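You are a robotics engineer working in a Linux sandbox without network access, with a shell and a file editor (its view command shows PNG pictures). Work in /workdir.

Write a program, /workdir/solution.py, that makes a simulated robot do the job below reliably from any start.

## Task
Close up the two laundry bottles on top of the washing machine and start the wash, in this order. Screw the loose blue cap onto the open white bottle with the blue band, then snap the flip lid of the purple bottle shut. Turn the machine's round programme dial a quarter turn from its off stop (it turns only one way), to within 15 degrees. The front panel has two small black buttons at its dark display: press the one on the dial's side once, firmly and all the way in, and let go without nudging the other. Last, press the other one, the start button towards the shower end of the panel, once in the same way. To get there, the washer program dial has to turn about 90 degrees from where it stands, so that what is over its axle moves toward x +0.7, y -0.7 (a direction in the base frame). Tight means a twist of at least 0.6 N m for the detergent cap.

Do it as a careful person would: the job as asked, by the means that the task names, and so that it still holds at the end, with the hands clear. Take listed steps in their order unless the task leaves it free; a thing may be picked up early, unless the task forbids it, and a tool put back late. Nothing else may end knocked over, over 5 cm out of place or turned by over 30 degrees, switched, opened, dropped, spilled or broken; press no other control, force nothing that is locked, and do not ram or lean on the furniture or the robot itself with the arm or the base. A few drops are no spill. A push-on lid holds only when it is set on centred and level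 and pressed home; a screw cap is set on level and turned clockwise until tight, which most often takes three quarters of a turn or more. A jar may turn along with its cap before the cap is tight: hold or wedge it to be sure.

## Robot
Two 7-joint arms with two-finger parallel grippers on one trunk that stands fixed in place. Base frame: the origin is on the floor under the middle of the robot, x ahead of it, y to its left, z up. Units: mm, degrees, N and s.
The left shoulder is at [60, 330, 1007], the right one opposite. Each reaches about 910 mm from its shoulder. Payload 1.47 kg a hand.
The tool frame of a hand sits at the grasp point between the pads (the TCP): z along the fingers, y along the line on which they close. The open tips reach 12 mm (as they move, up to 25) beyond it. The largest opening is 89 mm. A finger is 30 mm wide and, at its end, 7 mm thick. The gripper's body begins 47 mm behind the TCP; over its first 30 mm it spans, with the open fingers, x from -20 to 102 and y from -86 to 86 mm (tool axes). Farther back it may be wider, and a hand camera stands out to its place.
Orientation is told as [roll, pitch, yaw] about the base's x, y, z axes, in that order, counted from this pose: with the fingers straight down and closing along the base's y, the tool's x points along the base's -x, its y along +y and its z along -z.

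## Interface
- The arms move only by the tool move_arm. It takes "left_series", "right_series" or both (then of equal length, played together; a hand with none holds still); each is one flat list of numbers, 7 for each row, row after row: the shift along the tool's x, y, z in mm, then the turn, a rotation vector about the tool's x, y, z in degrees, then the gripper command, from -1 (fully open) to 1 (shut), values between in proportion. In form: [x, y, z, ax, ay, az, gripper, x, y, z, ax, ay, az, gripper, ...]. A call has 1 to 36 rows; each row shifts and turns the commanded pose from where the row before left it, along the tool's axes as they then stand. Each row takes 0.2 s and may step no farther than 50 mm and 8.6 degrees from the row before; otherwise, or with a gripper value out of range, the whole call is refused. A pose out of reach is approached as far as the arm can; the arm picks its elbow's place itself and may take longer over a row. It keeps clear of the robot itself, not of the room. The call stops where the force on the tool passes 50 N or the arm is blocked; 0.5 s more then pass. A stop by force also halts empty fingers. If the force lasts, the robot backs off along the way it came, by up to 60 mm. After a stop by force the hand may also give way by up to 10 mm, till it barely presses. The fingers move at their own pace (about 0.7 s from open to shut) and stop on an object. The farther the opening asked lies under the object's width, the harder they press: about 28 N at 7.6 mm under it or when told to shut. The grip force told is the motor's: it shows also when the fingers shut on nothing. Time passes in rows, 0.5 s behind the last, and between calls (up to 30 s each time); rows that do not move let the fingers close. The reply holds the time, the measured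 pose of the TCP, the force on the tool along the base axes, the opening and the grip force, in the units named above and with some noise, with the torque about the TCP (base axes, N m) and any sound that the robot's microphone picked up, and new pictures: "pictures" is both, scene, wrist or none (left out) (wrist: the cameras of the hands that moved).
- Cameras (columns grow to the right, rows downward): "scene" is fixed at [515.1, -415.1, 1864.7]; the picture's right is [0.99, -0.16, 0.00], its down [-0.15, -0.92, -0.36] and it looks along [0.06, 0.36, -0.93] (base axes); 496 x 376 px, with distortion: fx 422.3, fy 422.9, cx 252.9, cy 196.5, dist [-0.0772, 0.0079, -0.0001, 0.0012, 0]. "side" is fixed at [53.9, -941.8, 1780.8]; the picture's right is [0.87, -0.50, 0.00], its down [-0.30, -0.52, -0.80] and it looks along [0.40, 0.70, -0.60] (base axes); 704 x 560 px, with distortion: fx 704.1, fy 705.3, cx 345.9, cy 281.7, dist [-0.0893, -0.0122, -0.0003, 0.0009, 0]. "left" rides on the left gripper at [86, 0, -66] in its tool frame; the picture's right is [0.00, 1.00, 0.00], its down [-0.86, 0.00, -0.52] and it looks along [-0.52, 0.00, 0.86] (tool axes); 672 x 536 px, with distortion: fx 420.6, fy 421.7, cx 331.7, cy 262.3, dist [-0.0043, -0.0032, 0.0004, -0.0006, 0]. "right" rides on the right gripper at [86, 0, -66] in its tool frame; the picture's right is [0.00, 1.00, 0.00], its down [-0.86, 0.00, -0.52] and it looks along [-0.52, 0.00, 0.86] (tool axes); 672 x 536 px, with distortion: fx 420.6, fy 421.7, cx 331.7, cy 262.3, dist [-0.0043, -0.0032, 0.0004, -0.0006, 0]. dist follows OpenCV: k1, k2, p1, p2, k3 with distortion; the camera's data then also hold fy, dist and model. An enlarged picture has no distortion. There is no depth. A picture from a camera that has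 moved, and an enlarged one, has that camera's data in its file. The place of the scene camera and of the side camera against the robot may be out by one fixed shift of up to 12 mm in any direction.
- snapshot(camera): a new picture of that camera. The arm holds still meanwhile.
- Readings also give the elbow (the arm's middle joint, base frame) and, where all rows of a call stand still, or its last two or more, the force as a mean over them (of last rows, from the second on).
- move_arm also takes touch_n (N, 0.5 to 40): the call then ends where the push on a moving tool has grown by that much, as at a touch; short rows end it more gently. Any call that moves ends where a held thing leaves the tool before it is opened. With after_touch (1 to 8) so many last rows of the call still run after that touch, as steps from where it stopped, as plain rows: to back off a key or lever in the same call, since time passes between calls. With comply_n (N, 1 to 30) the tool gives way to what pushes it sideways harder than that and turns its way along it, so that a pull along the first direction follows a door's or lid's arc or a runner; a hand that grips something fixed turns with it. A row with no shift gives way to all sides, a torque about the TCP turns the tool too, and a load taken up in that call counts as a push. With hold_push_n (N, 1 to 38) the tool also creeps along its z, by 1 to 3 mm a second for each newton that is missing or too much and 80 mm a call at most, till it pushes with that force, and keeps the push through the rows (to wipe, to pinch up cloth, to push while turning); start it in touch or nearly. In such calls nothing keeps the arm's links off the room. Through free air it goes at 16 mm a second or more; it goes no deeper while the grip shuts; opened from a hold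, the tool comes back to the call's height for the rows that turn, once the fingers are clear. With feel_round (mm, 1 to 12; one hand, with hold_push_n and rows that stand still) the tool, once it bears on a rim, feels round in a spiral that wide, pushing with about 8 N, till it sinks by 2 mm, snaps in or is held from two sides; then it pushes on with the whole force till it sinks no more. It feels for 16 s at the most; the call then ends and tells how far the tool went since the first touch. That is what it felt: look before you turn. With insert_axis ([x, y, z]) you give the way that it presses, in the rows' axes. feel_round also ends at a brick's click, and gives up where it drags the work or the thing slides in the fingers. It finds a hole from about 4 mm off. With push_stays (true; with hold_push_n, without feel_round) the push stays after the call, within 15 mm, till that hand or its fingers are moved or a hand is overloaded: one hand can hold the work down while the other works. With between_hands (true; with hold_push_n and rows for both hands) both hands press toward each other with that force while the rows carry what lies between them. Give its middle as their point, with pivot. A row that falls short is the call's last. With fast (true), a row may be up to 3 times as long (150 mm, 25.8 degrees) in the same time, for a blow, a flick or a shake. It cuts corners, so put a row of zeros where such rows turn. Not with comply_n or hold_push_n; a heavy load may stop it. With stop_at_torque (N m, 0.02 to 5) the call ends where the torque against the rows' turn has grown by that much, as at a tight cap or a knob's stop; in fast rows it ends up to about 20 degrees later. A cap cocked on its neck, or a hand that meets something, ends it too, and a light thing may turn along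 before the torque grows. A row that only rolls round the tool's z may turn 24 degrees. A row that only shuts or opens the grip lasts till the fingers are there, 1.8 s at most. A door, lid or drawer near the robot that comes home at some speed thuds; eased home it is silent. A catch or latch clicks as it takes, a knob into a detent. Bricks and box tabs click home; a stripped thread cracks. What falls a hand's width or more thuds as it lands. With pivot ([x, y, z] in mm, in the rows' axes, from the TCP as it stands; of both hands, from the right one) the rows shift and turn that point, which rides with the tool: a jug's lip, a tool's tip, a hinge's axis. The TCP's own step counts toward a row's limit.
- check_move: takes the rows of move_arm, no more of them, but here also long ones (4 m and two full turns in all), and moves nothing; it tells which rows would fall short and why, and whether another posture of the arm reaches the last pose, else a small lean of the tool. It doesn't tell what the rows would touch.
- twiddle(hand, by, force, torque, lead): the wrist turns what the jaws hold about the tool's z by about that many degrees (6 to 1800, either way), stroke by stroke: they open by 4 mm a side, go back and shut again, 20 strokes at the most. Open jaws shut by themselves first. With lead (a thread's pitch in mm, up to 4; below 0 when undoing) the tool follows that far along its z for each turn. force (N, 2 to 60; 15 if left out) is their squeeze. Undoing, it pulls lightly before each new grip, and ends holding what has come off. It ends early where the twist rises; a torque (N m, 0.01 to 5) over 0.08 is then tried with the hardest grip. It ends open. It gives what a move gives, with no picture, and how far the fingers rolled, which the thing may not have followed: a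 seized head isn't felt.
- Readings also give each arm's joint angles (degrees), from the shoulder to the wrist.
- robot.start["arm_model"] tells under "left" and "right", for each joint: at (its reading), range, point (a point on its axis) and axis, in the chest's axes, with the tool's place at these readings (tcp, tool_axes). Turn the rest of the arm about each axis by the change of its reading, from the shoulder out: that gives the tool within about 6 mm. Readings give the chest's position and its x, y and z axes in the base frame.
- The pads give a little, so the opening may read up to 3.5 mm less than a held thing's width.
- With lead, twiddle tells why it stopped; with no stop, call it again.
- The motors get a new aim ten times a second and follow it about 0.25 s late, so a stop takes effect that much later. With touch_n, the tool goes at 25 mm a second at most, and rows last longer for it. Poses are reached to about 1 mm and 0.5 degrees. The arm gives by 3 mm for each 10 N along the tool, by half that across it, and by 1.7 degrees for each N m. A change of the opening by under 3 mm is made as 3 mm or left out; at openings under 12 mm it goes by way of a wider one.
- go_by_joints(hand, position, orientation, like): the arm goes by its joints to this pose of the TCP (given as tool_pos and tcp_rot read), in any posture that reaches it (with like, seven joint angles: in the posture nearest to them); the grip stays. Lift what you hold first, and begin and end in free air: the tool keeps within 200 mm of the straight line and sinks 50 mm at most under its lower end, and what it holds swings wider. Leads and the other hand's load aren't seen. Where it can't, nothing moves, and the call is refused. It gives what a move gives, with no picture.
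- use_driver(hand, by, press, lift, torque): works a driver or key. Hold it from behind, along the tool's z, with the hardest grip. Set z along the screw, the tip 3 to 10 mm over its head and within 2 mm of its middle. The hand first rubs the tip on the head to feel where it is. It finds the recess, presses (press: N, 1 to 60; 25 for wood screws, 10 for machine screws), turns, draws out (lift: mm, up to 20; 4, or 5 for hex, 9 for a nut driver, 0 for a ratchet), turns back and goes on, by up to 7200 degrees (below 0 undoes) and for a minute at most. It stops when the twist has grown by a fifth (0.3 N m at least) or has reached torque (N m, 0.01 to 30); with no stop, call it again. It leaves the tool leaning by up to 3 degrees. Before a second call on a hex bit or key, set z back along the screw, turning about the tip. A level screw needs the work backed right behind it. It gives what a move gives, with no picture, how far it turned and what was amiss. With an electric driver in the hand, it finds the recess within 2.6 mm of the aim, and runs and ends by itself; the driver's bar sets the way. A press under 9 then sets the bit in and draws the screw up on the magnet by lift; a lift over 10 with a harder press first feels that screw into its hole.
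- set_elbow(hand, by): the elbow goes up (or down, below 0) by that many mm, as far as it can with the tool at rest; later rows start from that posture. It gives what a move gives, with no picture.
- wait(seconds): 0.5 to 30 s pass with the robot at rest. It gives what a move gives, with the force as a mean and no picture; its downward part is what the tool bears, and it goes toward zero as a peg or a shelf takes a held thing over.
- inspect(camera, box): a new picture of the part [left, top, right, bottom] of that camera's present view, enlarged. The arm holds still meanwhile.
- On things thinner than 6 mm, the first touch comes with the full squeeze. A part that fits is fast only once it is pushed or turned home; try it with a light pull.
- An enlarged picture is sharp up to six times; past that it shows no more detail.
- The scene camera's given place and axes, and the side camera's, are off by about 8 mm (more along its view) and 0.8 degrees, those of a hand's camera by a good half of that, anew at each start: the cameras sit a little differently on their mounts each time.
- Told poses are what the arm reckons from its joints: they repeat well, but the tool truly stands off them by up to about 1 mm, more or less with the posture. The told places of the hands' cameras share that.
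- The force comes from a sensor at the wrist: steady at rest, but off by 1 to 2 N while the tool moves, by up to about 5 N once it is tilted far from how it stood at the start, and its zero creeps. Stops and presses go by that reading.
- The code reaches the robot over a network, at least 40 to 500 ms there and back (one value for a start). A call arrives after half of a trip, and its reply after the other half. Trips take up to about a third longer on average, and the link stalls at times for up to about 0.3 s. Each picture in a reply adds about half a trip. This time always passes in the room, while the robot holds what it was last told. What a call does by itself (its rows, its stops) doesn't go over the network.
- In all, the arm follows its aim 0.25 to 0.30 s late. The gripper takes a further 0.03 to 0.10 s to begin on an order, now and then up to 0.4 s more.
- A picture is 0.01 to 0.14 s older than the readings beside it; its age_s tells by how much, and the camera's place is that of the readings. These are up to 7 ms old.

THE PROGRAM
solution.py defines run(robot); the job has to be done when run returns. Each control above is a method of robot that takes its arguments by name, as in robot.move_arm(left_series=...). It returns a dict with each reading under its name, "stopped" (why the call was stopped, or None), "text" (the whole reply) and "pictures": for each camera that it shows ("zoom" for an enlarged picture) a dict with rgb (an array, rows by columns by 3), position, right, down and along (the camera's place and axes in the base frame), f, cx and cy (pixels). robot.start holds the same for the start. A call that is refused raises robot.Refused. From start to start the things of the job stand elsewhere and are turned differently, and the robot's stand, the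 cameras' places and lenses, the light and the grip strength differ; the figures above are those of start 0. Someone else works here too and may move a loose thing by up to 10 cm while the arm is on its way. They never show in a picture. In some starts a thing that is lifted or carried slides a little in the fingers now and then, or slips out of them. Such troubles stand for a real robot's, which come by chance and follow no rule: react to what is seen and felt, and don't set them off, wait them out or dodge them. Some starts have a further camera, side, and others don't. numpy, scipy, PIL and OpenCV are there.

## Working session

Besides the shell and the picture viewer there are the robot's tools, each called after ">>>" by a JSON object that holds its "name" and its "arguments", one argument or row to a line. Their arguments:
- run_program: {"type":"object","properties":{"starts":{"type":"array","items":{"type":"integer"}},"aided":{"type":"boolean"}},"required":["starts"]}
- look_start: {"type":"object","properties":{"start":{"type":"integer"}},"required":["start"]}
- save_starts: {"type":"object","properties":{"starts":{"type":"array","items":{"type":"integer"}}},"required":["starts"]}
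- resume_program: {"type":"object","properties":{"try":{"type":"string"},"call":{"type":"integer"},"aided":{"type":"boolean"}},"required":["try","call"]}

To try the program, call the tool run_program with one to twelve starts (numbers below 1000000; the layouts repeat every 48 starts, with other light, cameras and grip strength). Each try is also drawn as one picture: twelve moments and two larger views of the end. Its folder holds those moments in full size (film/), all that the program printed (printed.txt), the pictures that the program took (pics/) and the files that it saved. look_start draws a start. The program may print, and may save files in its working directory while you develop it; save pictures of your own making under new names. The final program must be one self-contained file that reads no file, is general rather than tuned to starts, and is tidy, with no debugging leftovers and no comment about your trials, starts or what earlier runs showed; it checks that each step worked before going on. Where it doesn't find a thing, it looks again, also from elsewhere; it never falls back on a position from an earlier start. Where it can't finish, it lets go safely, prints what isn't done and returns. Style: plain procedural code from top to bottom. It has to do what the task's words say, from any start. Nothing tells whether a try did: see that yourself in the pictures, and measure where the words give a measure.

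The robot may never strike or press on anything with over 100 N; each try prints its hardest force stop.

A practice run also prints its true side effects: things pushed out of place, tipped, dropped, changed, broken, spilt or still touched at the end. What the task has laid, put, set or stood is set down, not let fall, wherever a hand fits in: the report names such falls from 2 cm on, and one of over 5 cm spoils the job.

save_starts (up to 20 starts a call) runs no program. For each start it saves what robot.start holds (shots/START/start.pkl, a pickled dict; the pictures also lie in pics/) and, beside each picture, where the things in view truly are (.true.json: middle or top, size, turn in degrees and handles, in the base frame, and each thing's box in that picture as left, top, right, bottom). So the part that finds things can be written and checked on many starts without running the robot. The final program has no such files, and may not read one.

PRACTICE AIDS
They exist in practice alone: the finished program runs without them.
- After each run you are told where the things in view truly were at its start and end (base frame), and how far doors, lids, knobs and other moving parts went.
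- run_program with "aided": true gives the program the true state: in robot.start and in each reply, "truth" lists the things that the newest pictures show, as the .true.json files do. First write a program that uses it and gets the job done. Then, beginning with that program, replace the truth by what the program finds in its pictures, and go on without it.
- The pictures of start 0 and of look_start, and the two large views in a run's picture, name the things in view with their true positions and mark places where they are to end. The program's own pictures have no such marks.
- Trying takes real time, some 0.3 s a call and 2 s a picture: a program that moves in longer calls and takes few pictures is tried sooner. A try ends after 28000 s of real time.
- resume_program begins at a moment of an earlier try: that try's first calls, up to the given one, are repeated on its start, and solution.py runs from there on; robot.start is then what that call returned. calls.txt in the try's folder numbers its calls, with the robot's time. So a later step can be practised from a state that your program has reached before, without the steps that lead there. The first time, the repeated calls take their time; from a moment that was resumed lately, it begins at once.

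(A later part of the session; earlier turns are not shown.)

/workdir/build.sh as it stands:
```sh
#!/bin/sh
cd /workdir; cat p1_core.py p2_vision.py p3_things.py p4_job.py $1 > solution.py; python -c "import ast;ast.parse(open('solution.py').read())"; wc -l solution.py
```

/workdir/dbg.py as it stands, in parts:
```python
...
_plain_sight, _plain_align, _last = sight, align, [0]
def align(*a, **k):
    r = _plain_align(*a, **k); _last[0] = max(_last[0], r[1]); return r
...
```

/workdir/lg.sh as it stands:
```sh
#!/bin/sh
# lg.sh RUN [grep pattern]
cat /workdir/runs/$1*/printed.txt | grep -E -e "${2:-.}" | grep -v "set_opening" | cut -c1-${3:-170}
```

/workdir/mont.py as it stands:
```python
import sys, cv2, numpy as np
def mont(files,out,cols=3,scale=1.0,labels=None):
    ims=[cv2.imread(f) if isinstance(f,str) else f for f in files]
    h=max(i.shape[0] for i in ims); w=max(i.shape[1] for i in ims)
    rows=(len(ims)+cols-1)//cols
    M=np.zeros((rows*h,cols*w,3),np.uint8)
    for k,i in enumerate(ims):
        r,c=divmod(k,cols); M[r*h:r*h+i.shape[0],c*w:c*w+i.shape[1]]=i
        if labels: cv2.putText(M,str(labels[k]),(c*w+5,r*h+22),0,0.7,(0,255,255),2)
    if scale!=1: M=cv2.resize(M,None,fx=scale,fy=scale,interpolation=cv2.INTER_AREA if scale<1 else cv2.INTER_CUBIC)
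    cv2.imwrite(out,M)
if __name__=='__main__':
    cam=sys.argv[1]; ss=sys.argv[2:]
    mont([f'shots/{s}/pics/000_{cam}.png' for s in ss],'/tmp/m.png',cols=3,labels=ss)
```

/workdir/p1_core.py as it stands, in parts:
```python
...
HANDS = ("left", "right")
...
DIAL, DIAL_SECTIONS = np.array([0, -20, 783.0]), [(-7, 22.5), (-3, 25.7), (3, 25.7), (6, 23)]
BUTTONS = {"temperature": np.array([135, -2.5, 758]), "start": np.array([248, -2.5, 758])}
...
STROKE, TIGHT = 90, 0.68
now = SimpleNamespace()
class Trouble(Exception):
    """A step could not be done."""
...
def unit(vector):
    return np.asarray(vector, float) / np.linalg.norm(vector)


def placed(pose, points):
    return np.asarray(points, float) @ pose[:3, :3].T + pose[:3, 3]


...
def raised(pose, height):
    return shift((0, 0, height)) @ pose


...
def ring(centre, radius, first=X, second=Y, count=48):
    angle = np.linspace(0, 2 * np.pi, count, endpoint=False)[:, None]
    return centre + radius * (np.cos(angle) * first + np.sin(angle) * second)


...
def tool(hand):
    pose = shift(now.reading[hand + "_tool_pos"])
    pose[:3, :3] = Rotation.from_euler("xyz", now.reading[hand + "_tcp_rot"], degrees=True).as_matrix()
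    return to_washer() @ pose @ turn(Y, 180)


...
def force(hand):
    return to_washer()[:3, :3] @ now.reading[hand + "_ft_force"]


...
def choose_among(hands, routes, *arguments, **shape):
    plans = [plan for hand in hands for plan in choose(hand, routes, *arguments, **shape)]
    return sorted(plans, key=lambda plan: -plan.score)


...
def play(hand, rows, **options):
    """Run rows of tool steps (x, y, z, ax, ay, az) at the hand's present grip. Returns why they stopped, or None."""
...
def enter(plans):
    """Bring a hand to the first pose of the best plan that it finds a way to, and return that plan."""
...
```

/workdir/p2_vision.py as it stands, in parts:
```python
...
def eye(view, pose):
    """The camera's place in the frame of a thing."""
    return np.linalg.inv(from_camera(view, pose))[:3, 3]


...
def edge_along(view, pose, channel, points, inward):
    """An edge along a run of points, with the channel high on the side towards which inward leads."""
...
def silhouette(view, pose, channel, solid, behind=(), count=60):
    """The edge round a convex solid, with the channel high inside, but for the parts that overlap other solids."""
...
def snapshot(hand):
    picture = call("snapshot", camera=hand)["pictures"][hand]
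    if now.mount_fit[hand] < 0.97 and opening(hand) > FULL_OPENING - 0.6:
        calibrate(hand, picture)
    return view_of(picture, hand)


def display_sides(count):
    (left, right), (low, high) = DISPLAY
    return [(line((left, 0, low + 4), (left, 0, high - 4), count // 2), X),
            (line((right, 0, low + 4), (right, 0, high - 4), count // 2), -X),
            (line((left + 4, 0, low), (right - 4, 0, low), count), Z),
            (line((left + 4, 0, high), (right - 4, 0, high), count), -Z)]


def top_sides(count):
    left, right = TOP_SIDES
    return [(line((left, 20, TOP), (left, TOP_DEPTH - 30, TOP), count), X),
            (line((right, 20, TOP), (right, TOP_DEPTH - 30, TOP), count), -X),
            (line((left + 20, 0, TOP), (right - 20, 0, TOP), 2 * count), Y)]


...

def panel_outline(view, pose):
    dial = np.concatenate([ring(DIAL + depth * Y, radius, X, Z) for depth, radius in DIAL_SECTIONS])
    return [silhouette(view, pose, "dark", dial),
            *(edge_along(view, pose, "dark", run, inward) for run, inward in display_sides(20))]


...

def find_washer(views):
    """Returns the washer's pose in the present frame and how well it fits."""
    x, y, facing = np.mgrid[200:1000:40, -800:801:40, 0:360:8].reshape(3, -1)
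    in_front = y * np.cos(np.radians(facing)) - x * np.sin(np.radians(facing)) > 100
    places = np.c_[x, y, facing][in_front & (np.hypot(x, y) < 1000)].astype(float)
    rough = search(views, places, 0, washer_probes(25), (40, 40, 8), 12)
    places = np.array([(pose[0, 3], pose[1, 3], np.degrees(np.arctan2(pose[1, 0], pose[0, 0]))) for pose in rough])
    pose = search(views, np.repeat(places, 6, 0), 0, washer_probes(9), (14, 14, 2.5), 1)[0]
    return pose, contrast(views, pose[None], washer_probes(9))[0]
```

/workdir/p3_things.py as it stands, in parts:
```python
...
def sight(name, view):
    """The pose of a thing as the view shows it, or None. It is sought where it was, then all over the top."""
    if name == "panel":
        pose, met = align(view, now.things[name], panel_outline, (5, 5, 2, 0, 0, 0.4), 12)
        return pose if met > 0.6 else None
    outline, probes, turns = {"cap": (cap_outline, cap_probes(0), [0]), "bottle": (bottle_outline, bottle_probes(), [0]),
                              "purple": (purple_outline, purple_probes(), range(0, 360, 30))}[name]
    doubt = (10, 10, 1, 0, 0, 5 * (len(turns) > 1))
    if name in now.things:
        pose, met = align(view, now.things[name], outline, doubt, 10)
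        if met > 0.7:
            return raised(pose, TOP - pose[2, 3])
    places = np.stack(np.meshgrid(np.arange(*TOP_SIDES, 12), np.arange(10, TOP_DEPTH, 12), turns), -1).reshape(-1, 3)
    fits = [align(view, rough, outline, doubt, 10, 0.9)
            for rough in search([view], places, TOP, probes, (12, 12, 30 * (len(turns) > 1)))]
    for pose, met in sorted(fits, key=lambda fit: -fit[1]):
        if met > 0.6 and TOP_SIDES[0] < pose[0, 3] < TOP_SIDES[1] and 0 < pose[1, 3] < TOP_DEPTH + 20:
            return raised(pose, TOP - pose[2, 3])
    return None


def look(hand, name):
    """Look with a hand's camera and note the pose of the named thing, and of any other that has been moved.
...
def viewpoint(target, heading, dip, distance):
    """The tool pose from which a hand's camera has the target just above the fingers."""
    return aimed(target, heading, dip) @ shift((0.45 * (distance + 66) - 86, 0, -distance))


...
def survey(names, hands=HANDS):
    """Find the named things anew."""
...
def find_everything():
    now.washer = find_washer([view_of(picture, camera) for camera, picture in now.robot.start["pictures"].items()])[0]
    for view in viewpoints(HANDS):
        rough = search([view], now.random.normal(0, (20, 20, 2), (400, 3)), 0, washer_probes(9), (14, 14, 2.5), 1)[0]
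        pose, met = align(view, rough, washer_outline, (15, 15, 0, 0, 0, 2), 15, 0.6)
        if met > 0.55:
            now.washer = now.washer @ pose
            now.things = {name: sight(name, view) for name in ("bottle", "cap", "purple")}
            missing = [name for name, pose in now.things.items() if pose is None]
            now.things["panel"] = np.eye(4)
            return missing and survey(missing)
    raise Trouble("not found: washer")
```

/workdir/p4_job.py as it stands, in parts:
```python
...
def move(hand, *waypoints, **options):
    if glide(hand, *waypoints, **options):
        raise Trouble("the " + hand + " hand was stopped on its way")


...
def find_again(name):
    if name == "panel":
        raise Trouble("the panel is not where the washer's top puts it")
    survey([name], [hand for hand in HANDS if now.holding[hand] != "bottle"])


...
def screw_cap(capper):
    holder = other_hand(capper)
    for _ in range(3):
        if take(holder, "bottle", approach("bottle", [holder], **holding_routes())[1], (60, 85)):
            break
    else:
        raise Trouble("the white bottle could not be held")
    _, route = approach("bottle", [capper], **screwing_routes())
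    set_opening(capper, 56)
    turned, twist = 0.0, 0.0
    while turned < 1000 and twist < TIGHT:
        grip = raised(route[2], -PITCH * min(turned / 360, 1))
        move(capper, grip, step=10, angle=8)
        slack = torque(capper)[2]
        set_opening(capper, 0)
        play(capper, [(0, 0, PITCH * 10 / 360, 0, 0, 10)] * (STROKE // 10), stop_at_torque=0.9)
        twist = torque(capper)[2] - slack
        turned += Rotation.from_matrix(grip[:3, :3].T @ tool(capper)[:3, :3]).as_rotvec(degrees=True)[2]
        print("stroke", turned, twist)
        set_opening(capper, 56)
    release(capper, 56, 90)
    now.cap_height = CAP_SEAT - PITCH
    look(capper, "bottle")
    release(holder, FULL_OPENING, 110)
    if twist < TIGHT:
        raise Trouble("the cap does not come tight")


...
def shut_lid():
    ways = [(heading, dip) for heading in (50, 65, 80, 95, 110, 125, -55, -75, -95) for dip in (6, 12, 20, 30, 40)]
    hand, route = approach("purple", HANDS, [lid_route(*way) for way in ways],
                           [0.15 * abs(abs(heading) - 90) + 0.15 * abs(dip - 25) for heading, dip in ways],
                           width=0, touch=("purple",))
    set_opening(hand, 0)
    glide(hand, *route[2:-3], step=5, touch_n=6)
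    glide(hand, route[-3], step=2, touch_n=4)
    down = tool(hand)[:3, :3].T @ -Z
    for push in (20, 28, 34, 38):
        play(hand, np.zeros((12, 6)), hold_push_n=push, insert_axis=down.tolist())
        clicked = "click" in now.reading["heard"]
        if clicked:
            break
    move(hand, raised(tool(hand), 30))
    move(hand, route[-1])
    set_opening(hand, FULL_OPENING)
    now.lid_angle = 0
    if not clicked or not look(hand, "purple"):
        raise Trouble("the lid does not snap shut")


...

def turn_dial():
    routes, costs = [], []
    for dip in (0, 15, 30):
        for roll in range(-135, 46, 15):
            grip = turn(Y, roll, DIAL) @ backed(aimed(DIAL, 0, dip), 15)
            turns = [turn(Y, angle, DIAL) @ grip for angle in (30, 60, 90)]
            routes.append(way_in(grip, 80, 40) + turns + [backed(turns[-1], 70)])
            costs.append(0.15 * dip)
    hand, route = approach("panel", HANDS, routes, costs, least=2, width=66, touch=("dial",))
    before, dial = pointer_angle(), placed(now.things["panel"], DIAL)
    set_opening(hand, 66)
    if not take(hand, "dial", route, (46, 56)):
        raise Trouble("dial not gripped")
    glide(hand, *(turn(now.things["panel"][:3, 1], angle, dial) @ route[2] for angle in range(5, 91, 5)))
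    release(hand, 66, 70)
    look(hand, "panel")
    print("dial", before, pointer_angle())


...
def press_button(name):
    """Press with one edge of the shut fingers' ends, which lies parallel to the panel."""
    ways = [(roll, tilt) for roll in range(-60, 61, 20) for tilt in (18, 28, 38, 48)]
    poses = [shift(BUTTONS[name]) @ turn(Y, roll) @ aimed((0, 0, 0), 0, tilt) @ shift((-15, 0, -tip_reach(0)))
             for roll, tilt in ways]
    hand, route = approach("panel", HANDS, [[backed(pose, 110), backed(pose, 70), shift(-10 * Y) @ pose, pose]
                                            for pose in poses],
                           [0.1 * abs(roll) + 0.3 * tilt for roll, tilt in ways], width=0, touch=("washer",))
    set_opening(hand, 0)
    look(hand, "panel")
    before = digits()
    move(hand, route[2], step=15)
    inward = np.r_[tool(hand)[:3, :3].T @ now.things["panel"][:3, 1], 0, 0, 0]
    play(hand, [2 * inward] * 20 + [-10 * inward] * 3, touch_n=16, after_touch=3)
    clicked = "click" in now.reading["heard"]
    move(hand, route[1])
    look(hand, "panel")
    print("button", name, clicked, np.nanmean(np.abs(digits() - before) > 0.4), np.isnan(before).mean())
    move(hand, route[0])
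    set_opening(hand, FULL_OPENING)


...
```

View /tmp/m.png

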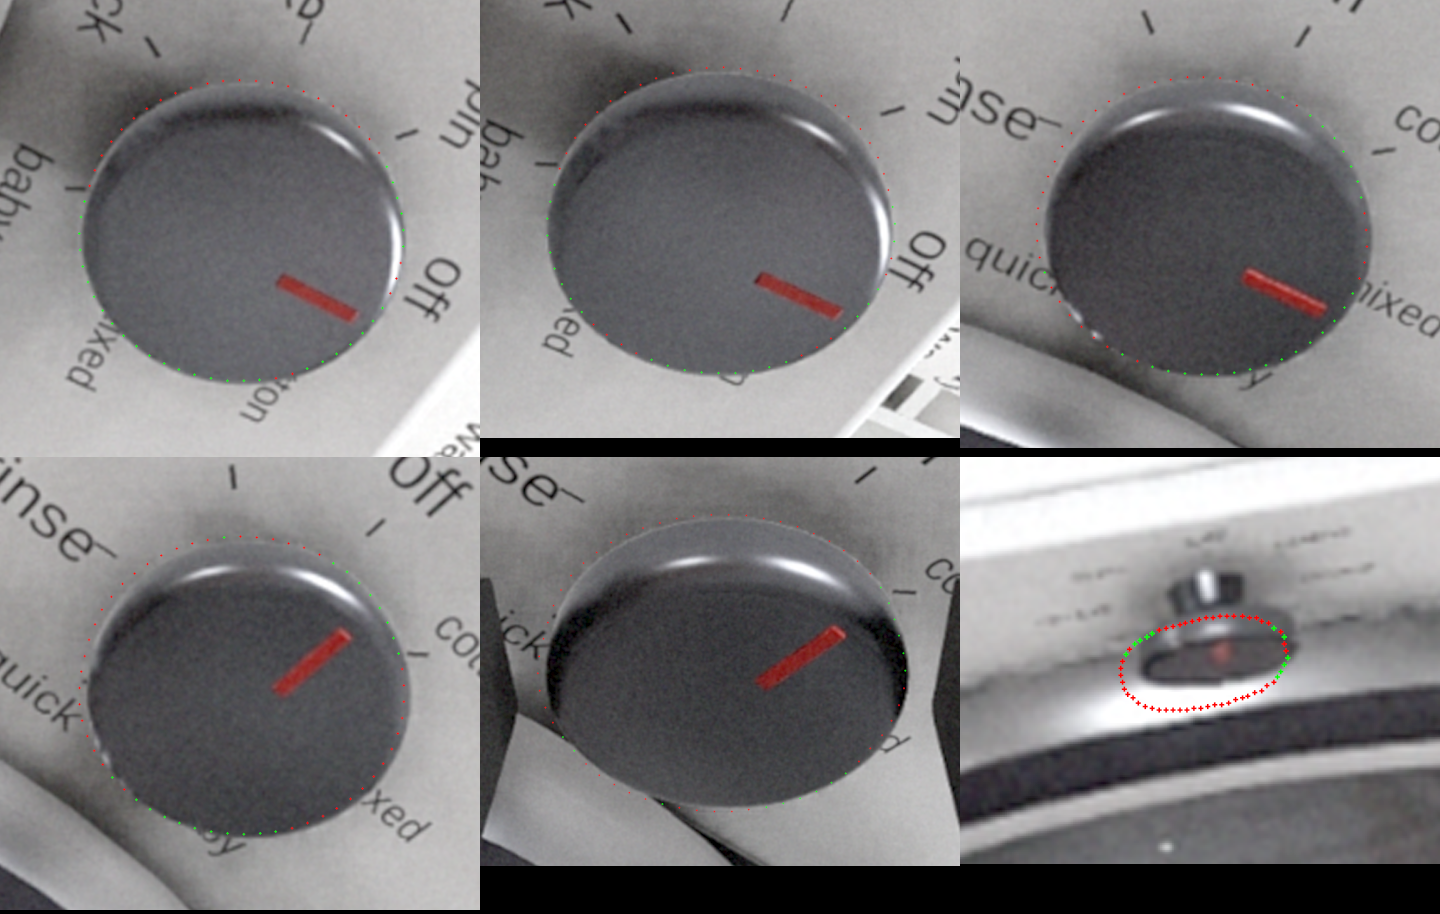

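```bash
cd /workdir && python - <<'EOF'
s=open('p2_vision.py').read()
a=s.index("def panel_outline"); b=s.index("def find_washer")
s=s[:a]+'''def display_outline(view, pose):
    return [edge_along(view, pose, "dark", run, inward) for run, inward in display_sides(20)]


def panel_outline(view, pose):
    """The display, and the far half of the dial's rim; its near half mirrors the room."""
    dial = np.concatenate([ring(DIAL + depth * Y, radius, X, Z) for depth, radius in DIAL_SECTIONS])
    channel, points, normals = silhouette(view, pose, "dark", dial, count=80)
    far = (points - DIAL) @ unit((eye(view, pose) - DIAL) * (1, 0, 1)) < 0
    return [(channel, points[far], normals[far]), *display_outline(view, pose)]


def washer_outline(view, pose):
    sides = [edge_along(view, pose, "dark", run, -inward) for run, inward in top_sides(20)[:2]]
    return sides + (display_outline(view, pose) if eye(view, pose)[1] < -100 else [])


'''+s[b:]
open('p2_vision.py','w').write(s)

s=open('p3_things.py').read()
s=s.replace("align(view, now.things[name], panel_outline, (5, 5, 2, 0, 0, 0.4), 12)","align(view, now.things[name], panel_outline, (2, 0.4, 2, 0, 0, 0.1), 6)")
s=s.replace('''            now.things["panel"] = np.eye(4)
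            return missing and survey(missing)
''','''            return missing and survey(missing)
''')
s+='''

def find_panel():
    """Look at the panel from close by, and set the washer's frame by it."""
    for target, dips in (((150, 0, 783), (0, 10)), ((110, 0, 783), (20, 30))):
        ways = [(heading, dip, distance) for heading in range(0, 51, 10) for dip in dips for distance in (170, 220)]
        plan = enter(choose_among(HANDS, [[viewpoint(target, *way)] for way in ways],
                                  [0.3 * heading + 0.05 * distance for heading, _, distance in ways], least=15))
        pose, met = align(snapshot(plan.hand), np.eye(4), panel_outline, (8, 8, 2, 0, 0, 0.7), 16, 0.7)
        if met > 0.7:
            now.washer = now.washer @ pose
            now.things = {name: np.linalg.inv(pose) @ each for name, each in now.things.items()} | {"panel": np.eye(4)}
            return
    raise Trouble("not found: panel")
'''
open('p3_things.py','w').write(s)

s=open('p4_job.py').read()
s=s.replace('''        raise Trouble("the panel is not where the washer's top puts it")
''','''        return find_panel()
''').replace('''    survey([name], [hand for hand''','''    return survey([name], [hand for hand''')
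s=s.replace('''    move(hand, raised(tool(hand), 30))
    move(hand, route[-1])''','''    move(hand, raised(tool(hand), 20 + 1.2 * push), step=10)
    move(hand, route[-1])''')
s=s.replace("def turn_dial():\n","def turn_dial():\n    find_panel()\n")
a=s.index("    inward = np.r_[tool(hand)"); b=s.index("    move(hand, route[1])\n    look(hand, \"panel\")")
s=s[:a]+'''    normal = now.things["panel"][:3, 1]
    inward, slack = np.r_[tool(hand)[:3, :3].T @ normal, 0, 0, 0], force(hand)
    depth, push, firm, clicked = 0, 0, 36, False
    while push < firm and depth < 50:
        stopped = play(hand, [1.5 * inward] * (2 if depth else 6))
        depth, push = depth + (3 if depth else 9), (slack - force(hand)) @ normal
        if "click" in now.reading["heard"] and not clicked:
            firm, clicked = np.clip(push + 12, 18, firm), True
        if stopped:
            break
    play(hand, [-depth / 4 * inward] * 4)
'''+s[b:]
s=s.replace("while turned < 1000 and twist < TIGHT:","while turned < 1000 and twist < 0.8:")
open('p4_job.py','w').write(s)
s=open('dbg.py').read()
s+='''_plain_panel = find_panel
def find_panel():
    _plain_panel()
    if _robot_true[0] is not None:
        E = np.linalg.inv(_robot_true[0]) @ now.washer; print("panel err dial%s start%s" % (placed(E, DIAL) - DIAL, placed(E, BUTTONS["start"]) - BUTTONS["start"]), "%.2f" % _last[0])
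'''
s+='''_plain_run = run
def run(robot):
    import io, contextlib, traceback
    with open("log.txt", "w") as f, contextlib.redirect_stdout(f):
        try: _plain_run(robot)
        except Exception: print("CRASH", traceback.format_exc())
    lines = open("log.txt").read().split("\\n"); print("\\n".join(l[:200] for l in lines[-4:] if not l.startswith(("#", "   "))))
'''
open('dbg.py','w').write(s)
EOF
sed -i 's/printed.txt/log.txt/' lg.sh; ./build.sh dbg.py
```

```text
1353 solution.py
```

>>> {"name": "run_program", "arguments": {
  "starts": [3,22,8,1],
  "aided": true
}}

```text
start 3: the program ran to its end; ended at 136 s after 85 calls; force stops 0; side effects: none; picture: runs/019_start3/film.png
truly, at the start (base frame, mm): detergent bottle middle [767.0, 72.0, 945.0], turned 108.0 degrees; wool wash flip lid middle [772.0, -62.0, 1098.0], turned to 120.0 degrees (shut 0.0, open 150.0); washer program dial middle [554.0, -149.0, 783.0], turned to 0.0 degrees (shut 0.0, open 310.0); washer temperature button middle [660.0, -233.0, 758.0], slid to -0.0 (shut 0.0, open 3.0); washer start button middle [740.0, -313.0, 758.0], slid to -0.0 (shut 0.0, open 3.0)
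truly, at the end (base frame, mm): detergent bottle middle [556.0, 172.0, 945.0], turned 104.0 degrees; wool wash flip lid middle [772.0, -62.0, 1098.0], turned to 120.0 degrees (shut 0.0, open 150.0); washer program dial middle [554.0, -149.0, 783.0], turned to 0.0 degrees (shut 0.0, open 310.0); washer temperature button middle [660.0, -233.0, 758.0], slid to -0.0 (shut 0.0, open 3.0); washer start button middle [740.0, -313.0, 758.0], slid to -0.0 (shut 0.0, open 3.0); detergent cap middle [601.0, -35.0, 861.0], turned -135.0 degrees; wool wash middle [750.0, -85.0, 966.0], turned -45.0 degrees; detergent drawer middle [479.0, 75.0, 764.0], slid to 0.0 (shut 0.0, open 170.0); jar lid middle [901.0, -89.0, 991.0], turned -135.0 degrees; scent bead jar middle [901.0, -89.0, 917.0], turned -135.0 degrees; toilet roll middle [792.0, 241.0, 1027.0], turned -41.0 degrees; toilet roll middle [874.0, 161.0, 929.0], turned 6.0 degrees; toilet roll middle [879.0, 163.0, 1027.0], turned 53.0 degrees; toilet roll middle [795.0, 247.0, 929.0], turned -88.0 degrees; toilet roll middle [957.0, 77.0, 1027.0], turned 147.0 degrees; toilet roll middle [955.0, 79.0, 929.0], turned 100.0 degrees
truly, parts that move: wool wash flip lid turns from 0 (shut) to 150 (open) degrees: 120 at the start, 120 to 120 on the way, 120 at the end; washer program dial turns from 0 (shut) to 310 (open) degrees: 0 at the start, 0 to 0 on the way, 0 at the end; washer temperature button slides from 0 (shut) to 3 (open) mm: -0 at the start, -0 to -0 on the way, -0 at the end; washer start button slides from 0 (shut) to 3 (open) mm: -0 at the start, -0 to -0 on the way, -0 at the end; left tall cabinet door turns from 0 (shut) to 105 (open) degrees: 0 at the start, 0 to 0 on the way, 0 at the end; detergent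 drawer slides from 0 (shut) to 170 (open) mm: 0 at the start, 0 to 0 on the way, 0 at the end
Stopped: the cap could not be approached
Not done: screw the cap on; shut the flip lid; turn the dial; press the temperature button; press the start button

start 22: the program ran to its end; ended at 256 s after 157 calls; force stops 0; side effects: none; picture: runs/019_start22/film.png
truly, at the start (base frame, mm): detergent bottle middle [313.0, 589.0, 945.0], turned -108.0 degrees; wool wash flip lid middle [640.0, 502.0, 1098.0], turned to 120.0 degrees (shut 0.0, open 150.0); washer program dial middle [547.0, 286.0, 783.0], turned to 0.0 degrees (shut 0.0, open 310.0); washer temperature button middle [682.0, 302.0, 758.0], slid to -0.0 (shut 0.0, open 3.0); washer start button middle [795.0, 302.0, 758.0], slid to -0.0 (shut 0.0, open 3.0)
truly, at the end (base frame, mm): detergent bottle middle [320.0, 375.0, 945.0], turned -125.0 degrees; wool wash flip lid middle [640.0, 502.0, 1098.0], turned to 120.0 degrees (shut 0.0, open 150.0); washer program dial middle [547.0, 286.0, 783.0], turned to 0.0 degrees (shut 0.0, open 310.0); washer temperature button middle [682.0, 302.0, 758.0], slid to -0.0 (shut 0.0, open 3.0); washer start button middle [795.0, 302.0, 758.0], slid to -0.0 (shut 0.0, open 3.0); detergent cap middle [320.0, 375.0, 1032.0], turned -85.0 degrees; detergent drawer middle [336.0, 392.0, 764.0], slid to 0.0 (shut 0.0, open 170.0); toilet roll middle [431.0, 730.0, 1172.0], turned -27.0 degrees; wool wash middle [640.0, 470.0, 966.0], turned 0.0 degrees; toilet roll middle [440.0, 730.0, 1027.0], turned 4.0 degrees; toilet roll middle [311.0, 733.0, 929.0], turned -90.0 degrees; toilet roll middle [438.0, 737.0, 929.0], turned -43.0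 degrees; toilet roll middle [571.0, 737.0, 1172.0], turned 20.0 degrees
truly, parts that move: wool wash flip lid turns from 0 (shut) to 150 (open) degrees: 120 at the start, 120 to 120 on the way, 120 at the end; washer program dial turns from 0 (shut) to 310 (open) degrees: 0 at the start, 0 to 0 on the way, 0 at the end; washer temperature button slides from 0 (shut) to 3 (open) mm: -0 at the start, -0 to -0 on the way, -0 at the end; washer start button slides from 0 (shut) to 3 (open) mm: -0 at the start, -0 to -0 on the way, -0 at the end; detergent drawer slides from 0 (shut) to 170 (open) mm: 0 at the start, 0 to 0 on the way, 0 at the end
Stopped: the cap does not come tight
Not done: screw the cap on; shut the flip lid; turn the dial; press the temperature button; press the start button

start 8: the program ran to its end; ended at 315 s after 221 calls; force stops 0; side effects: detergent was pushed out of place; picture: runs/019_start8/film.png
truly, at the start (base frame, mm): detergent bottle middle [890.0, 18.0, 945.0], turned 46.0 degrees; wool wash flip lid middle [843.0, -62.0, 1098.0], turned to 120.0 degrees (shut 0.0, open 150.0); washer program dial middle [625.0, -149.0, 783.0], turned to 0.0 degrees (shut 0.0, open 310.0); washer temperature button middle [731.0, -233.0, 758.0], slid to -0.0 (shut 0.0, open 3.0); washer start button middle [811.0, -313.0, 758.0], slid to -0.0 (shut 0.0, open 3.0); half flush button middle [473.0, 851.0, 1014.0], slid to -0.0 (shut 0.0, open 6.0)
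truly, at the end (base frame, mm): detergent bottle middle [623.0, 181.0, 945.0], turned 45.0 degrees; wool wash flip lid middle [824.0, -84.0, 1087.0], turned to -0.0 degrees (shut 0.0, open 150.0); washer program dial middle [625.0, -149.0, 783.0], turned to 89.7 degrees (shut 0.0, open 310.0); washer temperature button middle [731.0, -233.0, 758.0], slid to -0.0 (shut 0.0, open 3.0); washer start button middle [811.0, -313.0, 758.0], slid to -0.0 (shut 0.0, open 3.0); wool wash middle [824.0, -84.0, 967.0], turned -52.0 degrees; washer door middle [634.0, -141.0, 495.0], turned to 0.0 degrees (shut 0.0, open 125.0); scent bead jar middle [972.0, -89.0, 917.0], turned -135.0 degrees; jar lid middle [972.0, -89.0, 991.0], turned -135.0 degrees
truly, parts that move: wool wash flip lid turns from 0 (shut) to 150 (open) degrees: 120 at the start, -0 to 120 on the way, -0 at the end; washer program dial turns from 0 (shut) to 310 (open) degrees: 0 at the start, 0 to 89.7 on the way, 89.7 at the end; washer temperature button slides from 0 (shut) to 3 (open) mm: -0 at the start, -0 to 2.8 on the way, -0 at the end; washer start button slides from 0 (shut) to 3 (open) mm: -0 at the start, -0 to 2.9 on the way, -0 at the end; half flush button slides from 0 (shut) to 6 (open) mm: -0 at the start, -0 to -0 on the way, -0 at the end; left tall cabinet door turns from 0 (shut) to 105 (open) degrees: 0 at the start, 0 to 0 on the way, 0 at the end; right tall cabinet door turns from 0 (shut) to 86 (open) degrees: 0 at the start, 0 to 0 on the way, 0 at the end; detergent drawer slides from 0 (shut) to 170 (open) mm: 0 at the start, 0 to 0 on the way, 0 at the end
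All done.

start 1: the program ran to its end; ended at 527 s after 285 calls; force stops 0; side effects: none; picture: runs/019_start1/film.png
truly, at the start (base frame, mm): detergent bottle middle [617.0, 168.0, 945.0], turned -83.0 degrees; wool wash flip lid middle [772.0, -62.0, 1098.0], turned to 120.0 degrees (shut 0.0, open 150.0); washer program dial middle [554.0, -149.0, 783.0], turned to 0.0 degrees (shut 0.0, open 310.0); washer temperature button middle [660.0, -233.0, 758.0], slid to -0.0 (shut 0.0, open 3.0); washer start button middle [740.0, -313.0, 758.0], slid to -0.0 (shut 0.0, open 3.0); toilet roll middle [786.0, 247.0, 1172.0], turned -72.0 degrees; detergent cap middle [601.0, -35.0, 861.0], turned -135.0 degrees
truly, at the end (base frame, mm): detergent bottle middle [537.0, 142.0, 945.0], turned -111.0 degrees; wool wash flip lid middle [772.0, -62.0, 1098.0], turned to 120.0 degrees (shut 0.0, open 150.0); washer program dial middle [554.0, -149.0, 783.0], turned to 0.0 degrees (shut 0.0, open 310.0); washer temperature button middle [660.0, -233.0, 758.0], slid to -0.0 (shut 0.0, open 3.0); washer start button middle [740.0, -313.0, 758.0], slid to -0.0 (shut 0.0, open 3.0); detergent cap middle [537.0, 142.0, 1032.0], turned -152.0 degrees; detergent drawer middle [479.0, 75.0, 764.0], slid to 0.0 (shut 0.0, open 170.0); toilet roll middle [703.0, 334.0, 929.0], turned -135.0 degrees; toilet roll middle [795.0, 247.0, 929.0], turned -88.0 degrees; toilet roll middle [786.0, 247.0, 1172.0], turned -72.0 degrees; toilet roll middle [792.0, 241.0, 1027.0], turned -41.0 degrees; wool wash middle [750.0, -85.0, 966.0], turned -45.0 degrees; toilet roll middle [874.0, 161.0, 929.0], turned 6.0 degrees; toilet roll middle [879.0, 163.0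, 1027.0], turned 53.0 degrees; toilet roll middle [889.0, 153.0, 1172.0], turned -25.0 degrees; toilet roll middle [955.0, 79.0, 929.0], turned 100.0 degrees
truly, parts that move: wool wash flip lid turns from 0 (shut) to 150 (open) degrees: 120 at the start, 120 to 120 on the way, 120 at the end; washer program dial turns from 0 (shut) to 310 (open) degrees: 0 at the start, 0 to 0 on the way, 0 at the end; washer temperature button slides from 0 (shut) to 3 (open) mm: -0 at the start, -0 to -0 on the way, -0 at the end; washer start button slides from 0 (shut) to 3 (open) mm: -0 at the start, -0 to -0 on the way, -0 at the end; detergent drawer slides from 0 (shut) to 170 (open) mm: 0 at the start, 0 to 0 on the way, 0 at the end; left tall cabinet door turns from 0 (shut) to 105 (open) degrees: 0 at the start, 0 to 0 on the way, 0 at the end
Stopped: the cap does not come tight
Not done: screw the cap on; shut the flip lid; turn the dial; press the temperature button; press the start button
```

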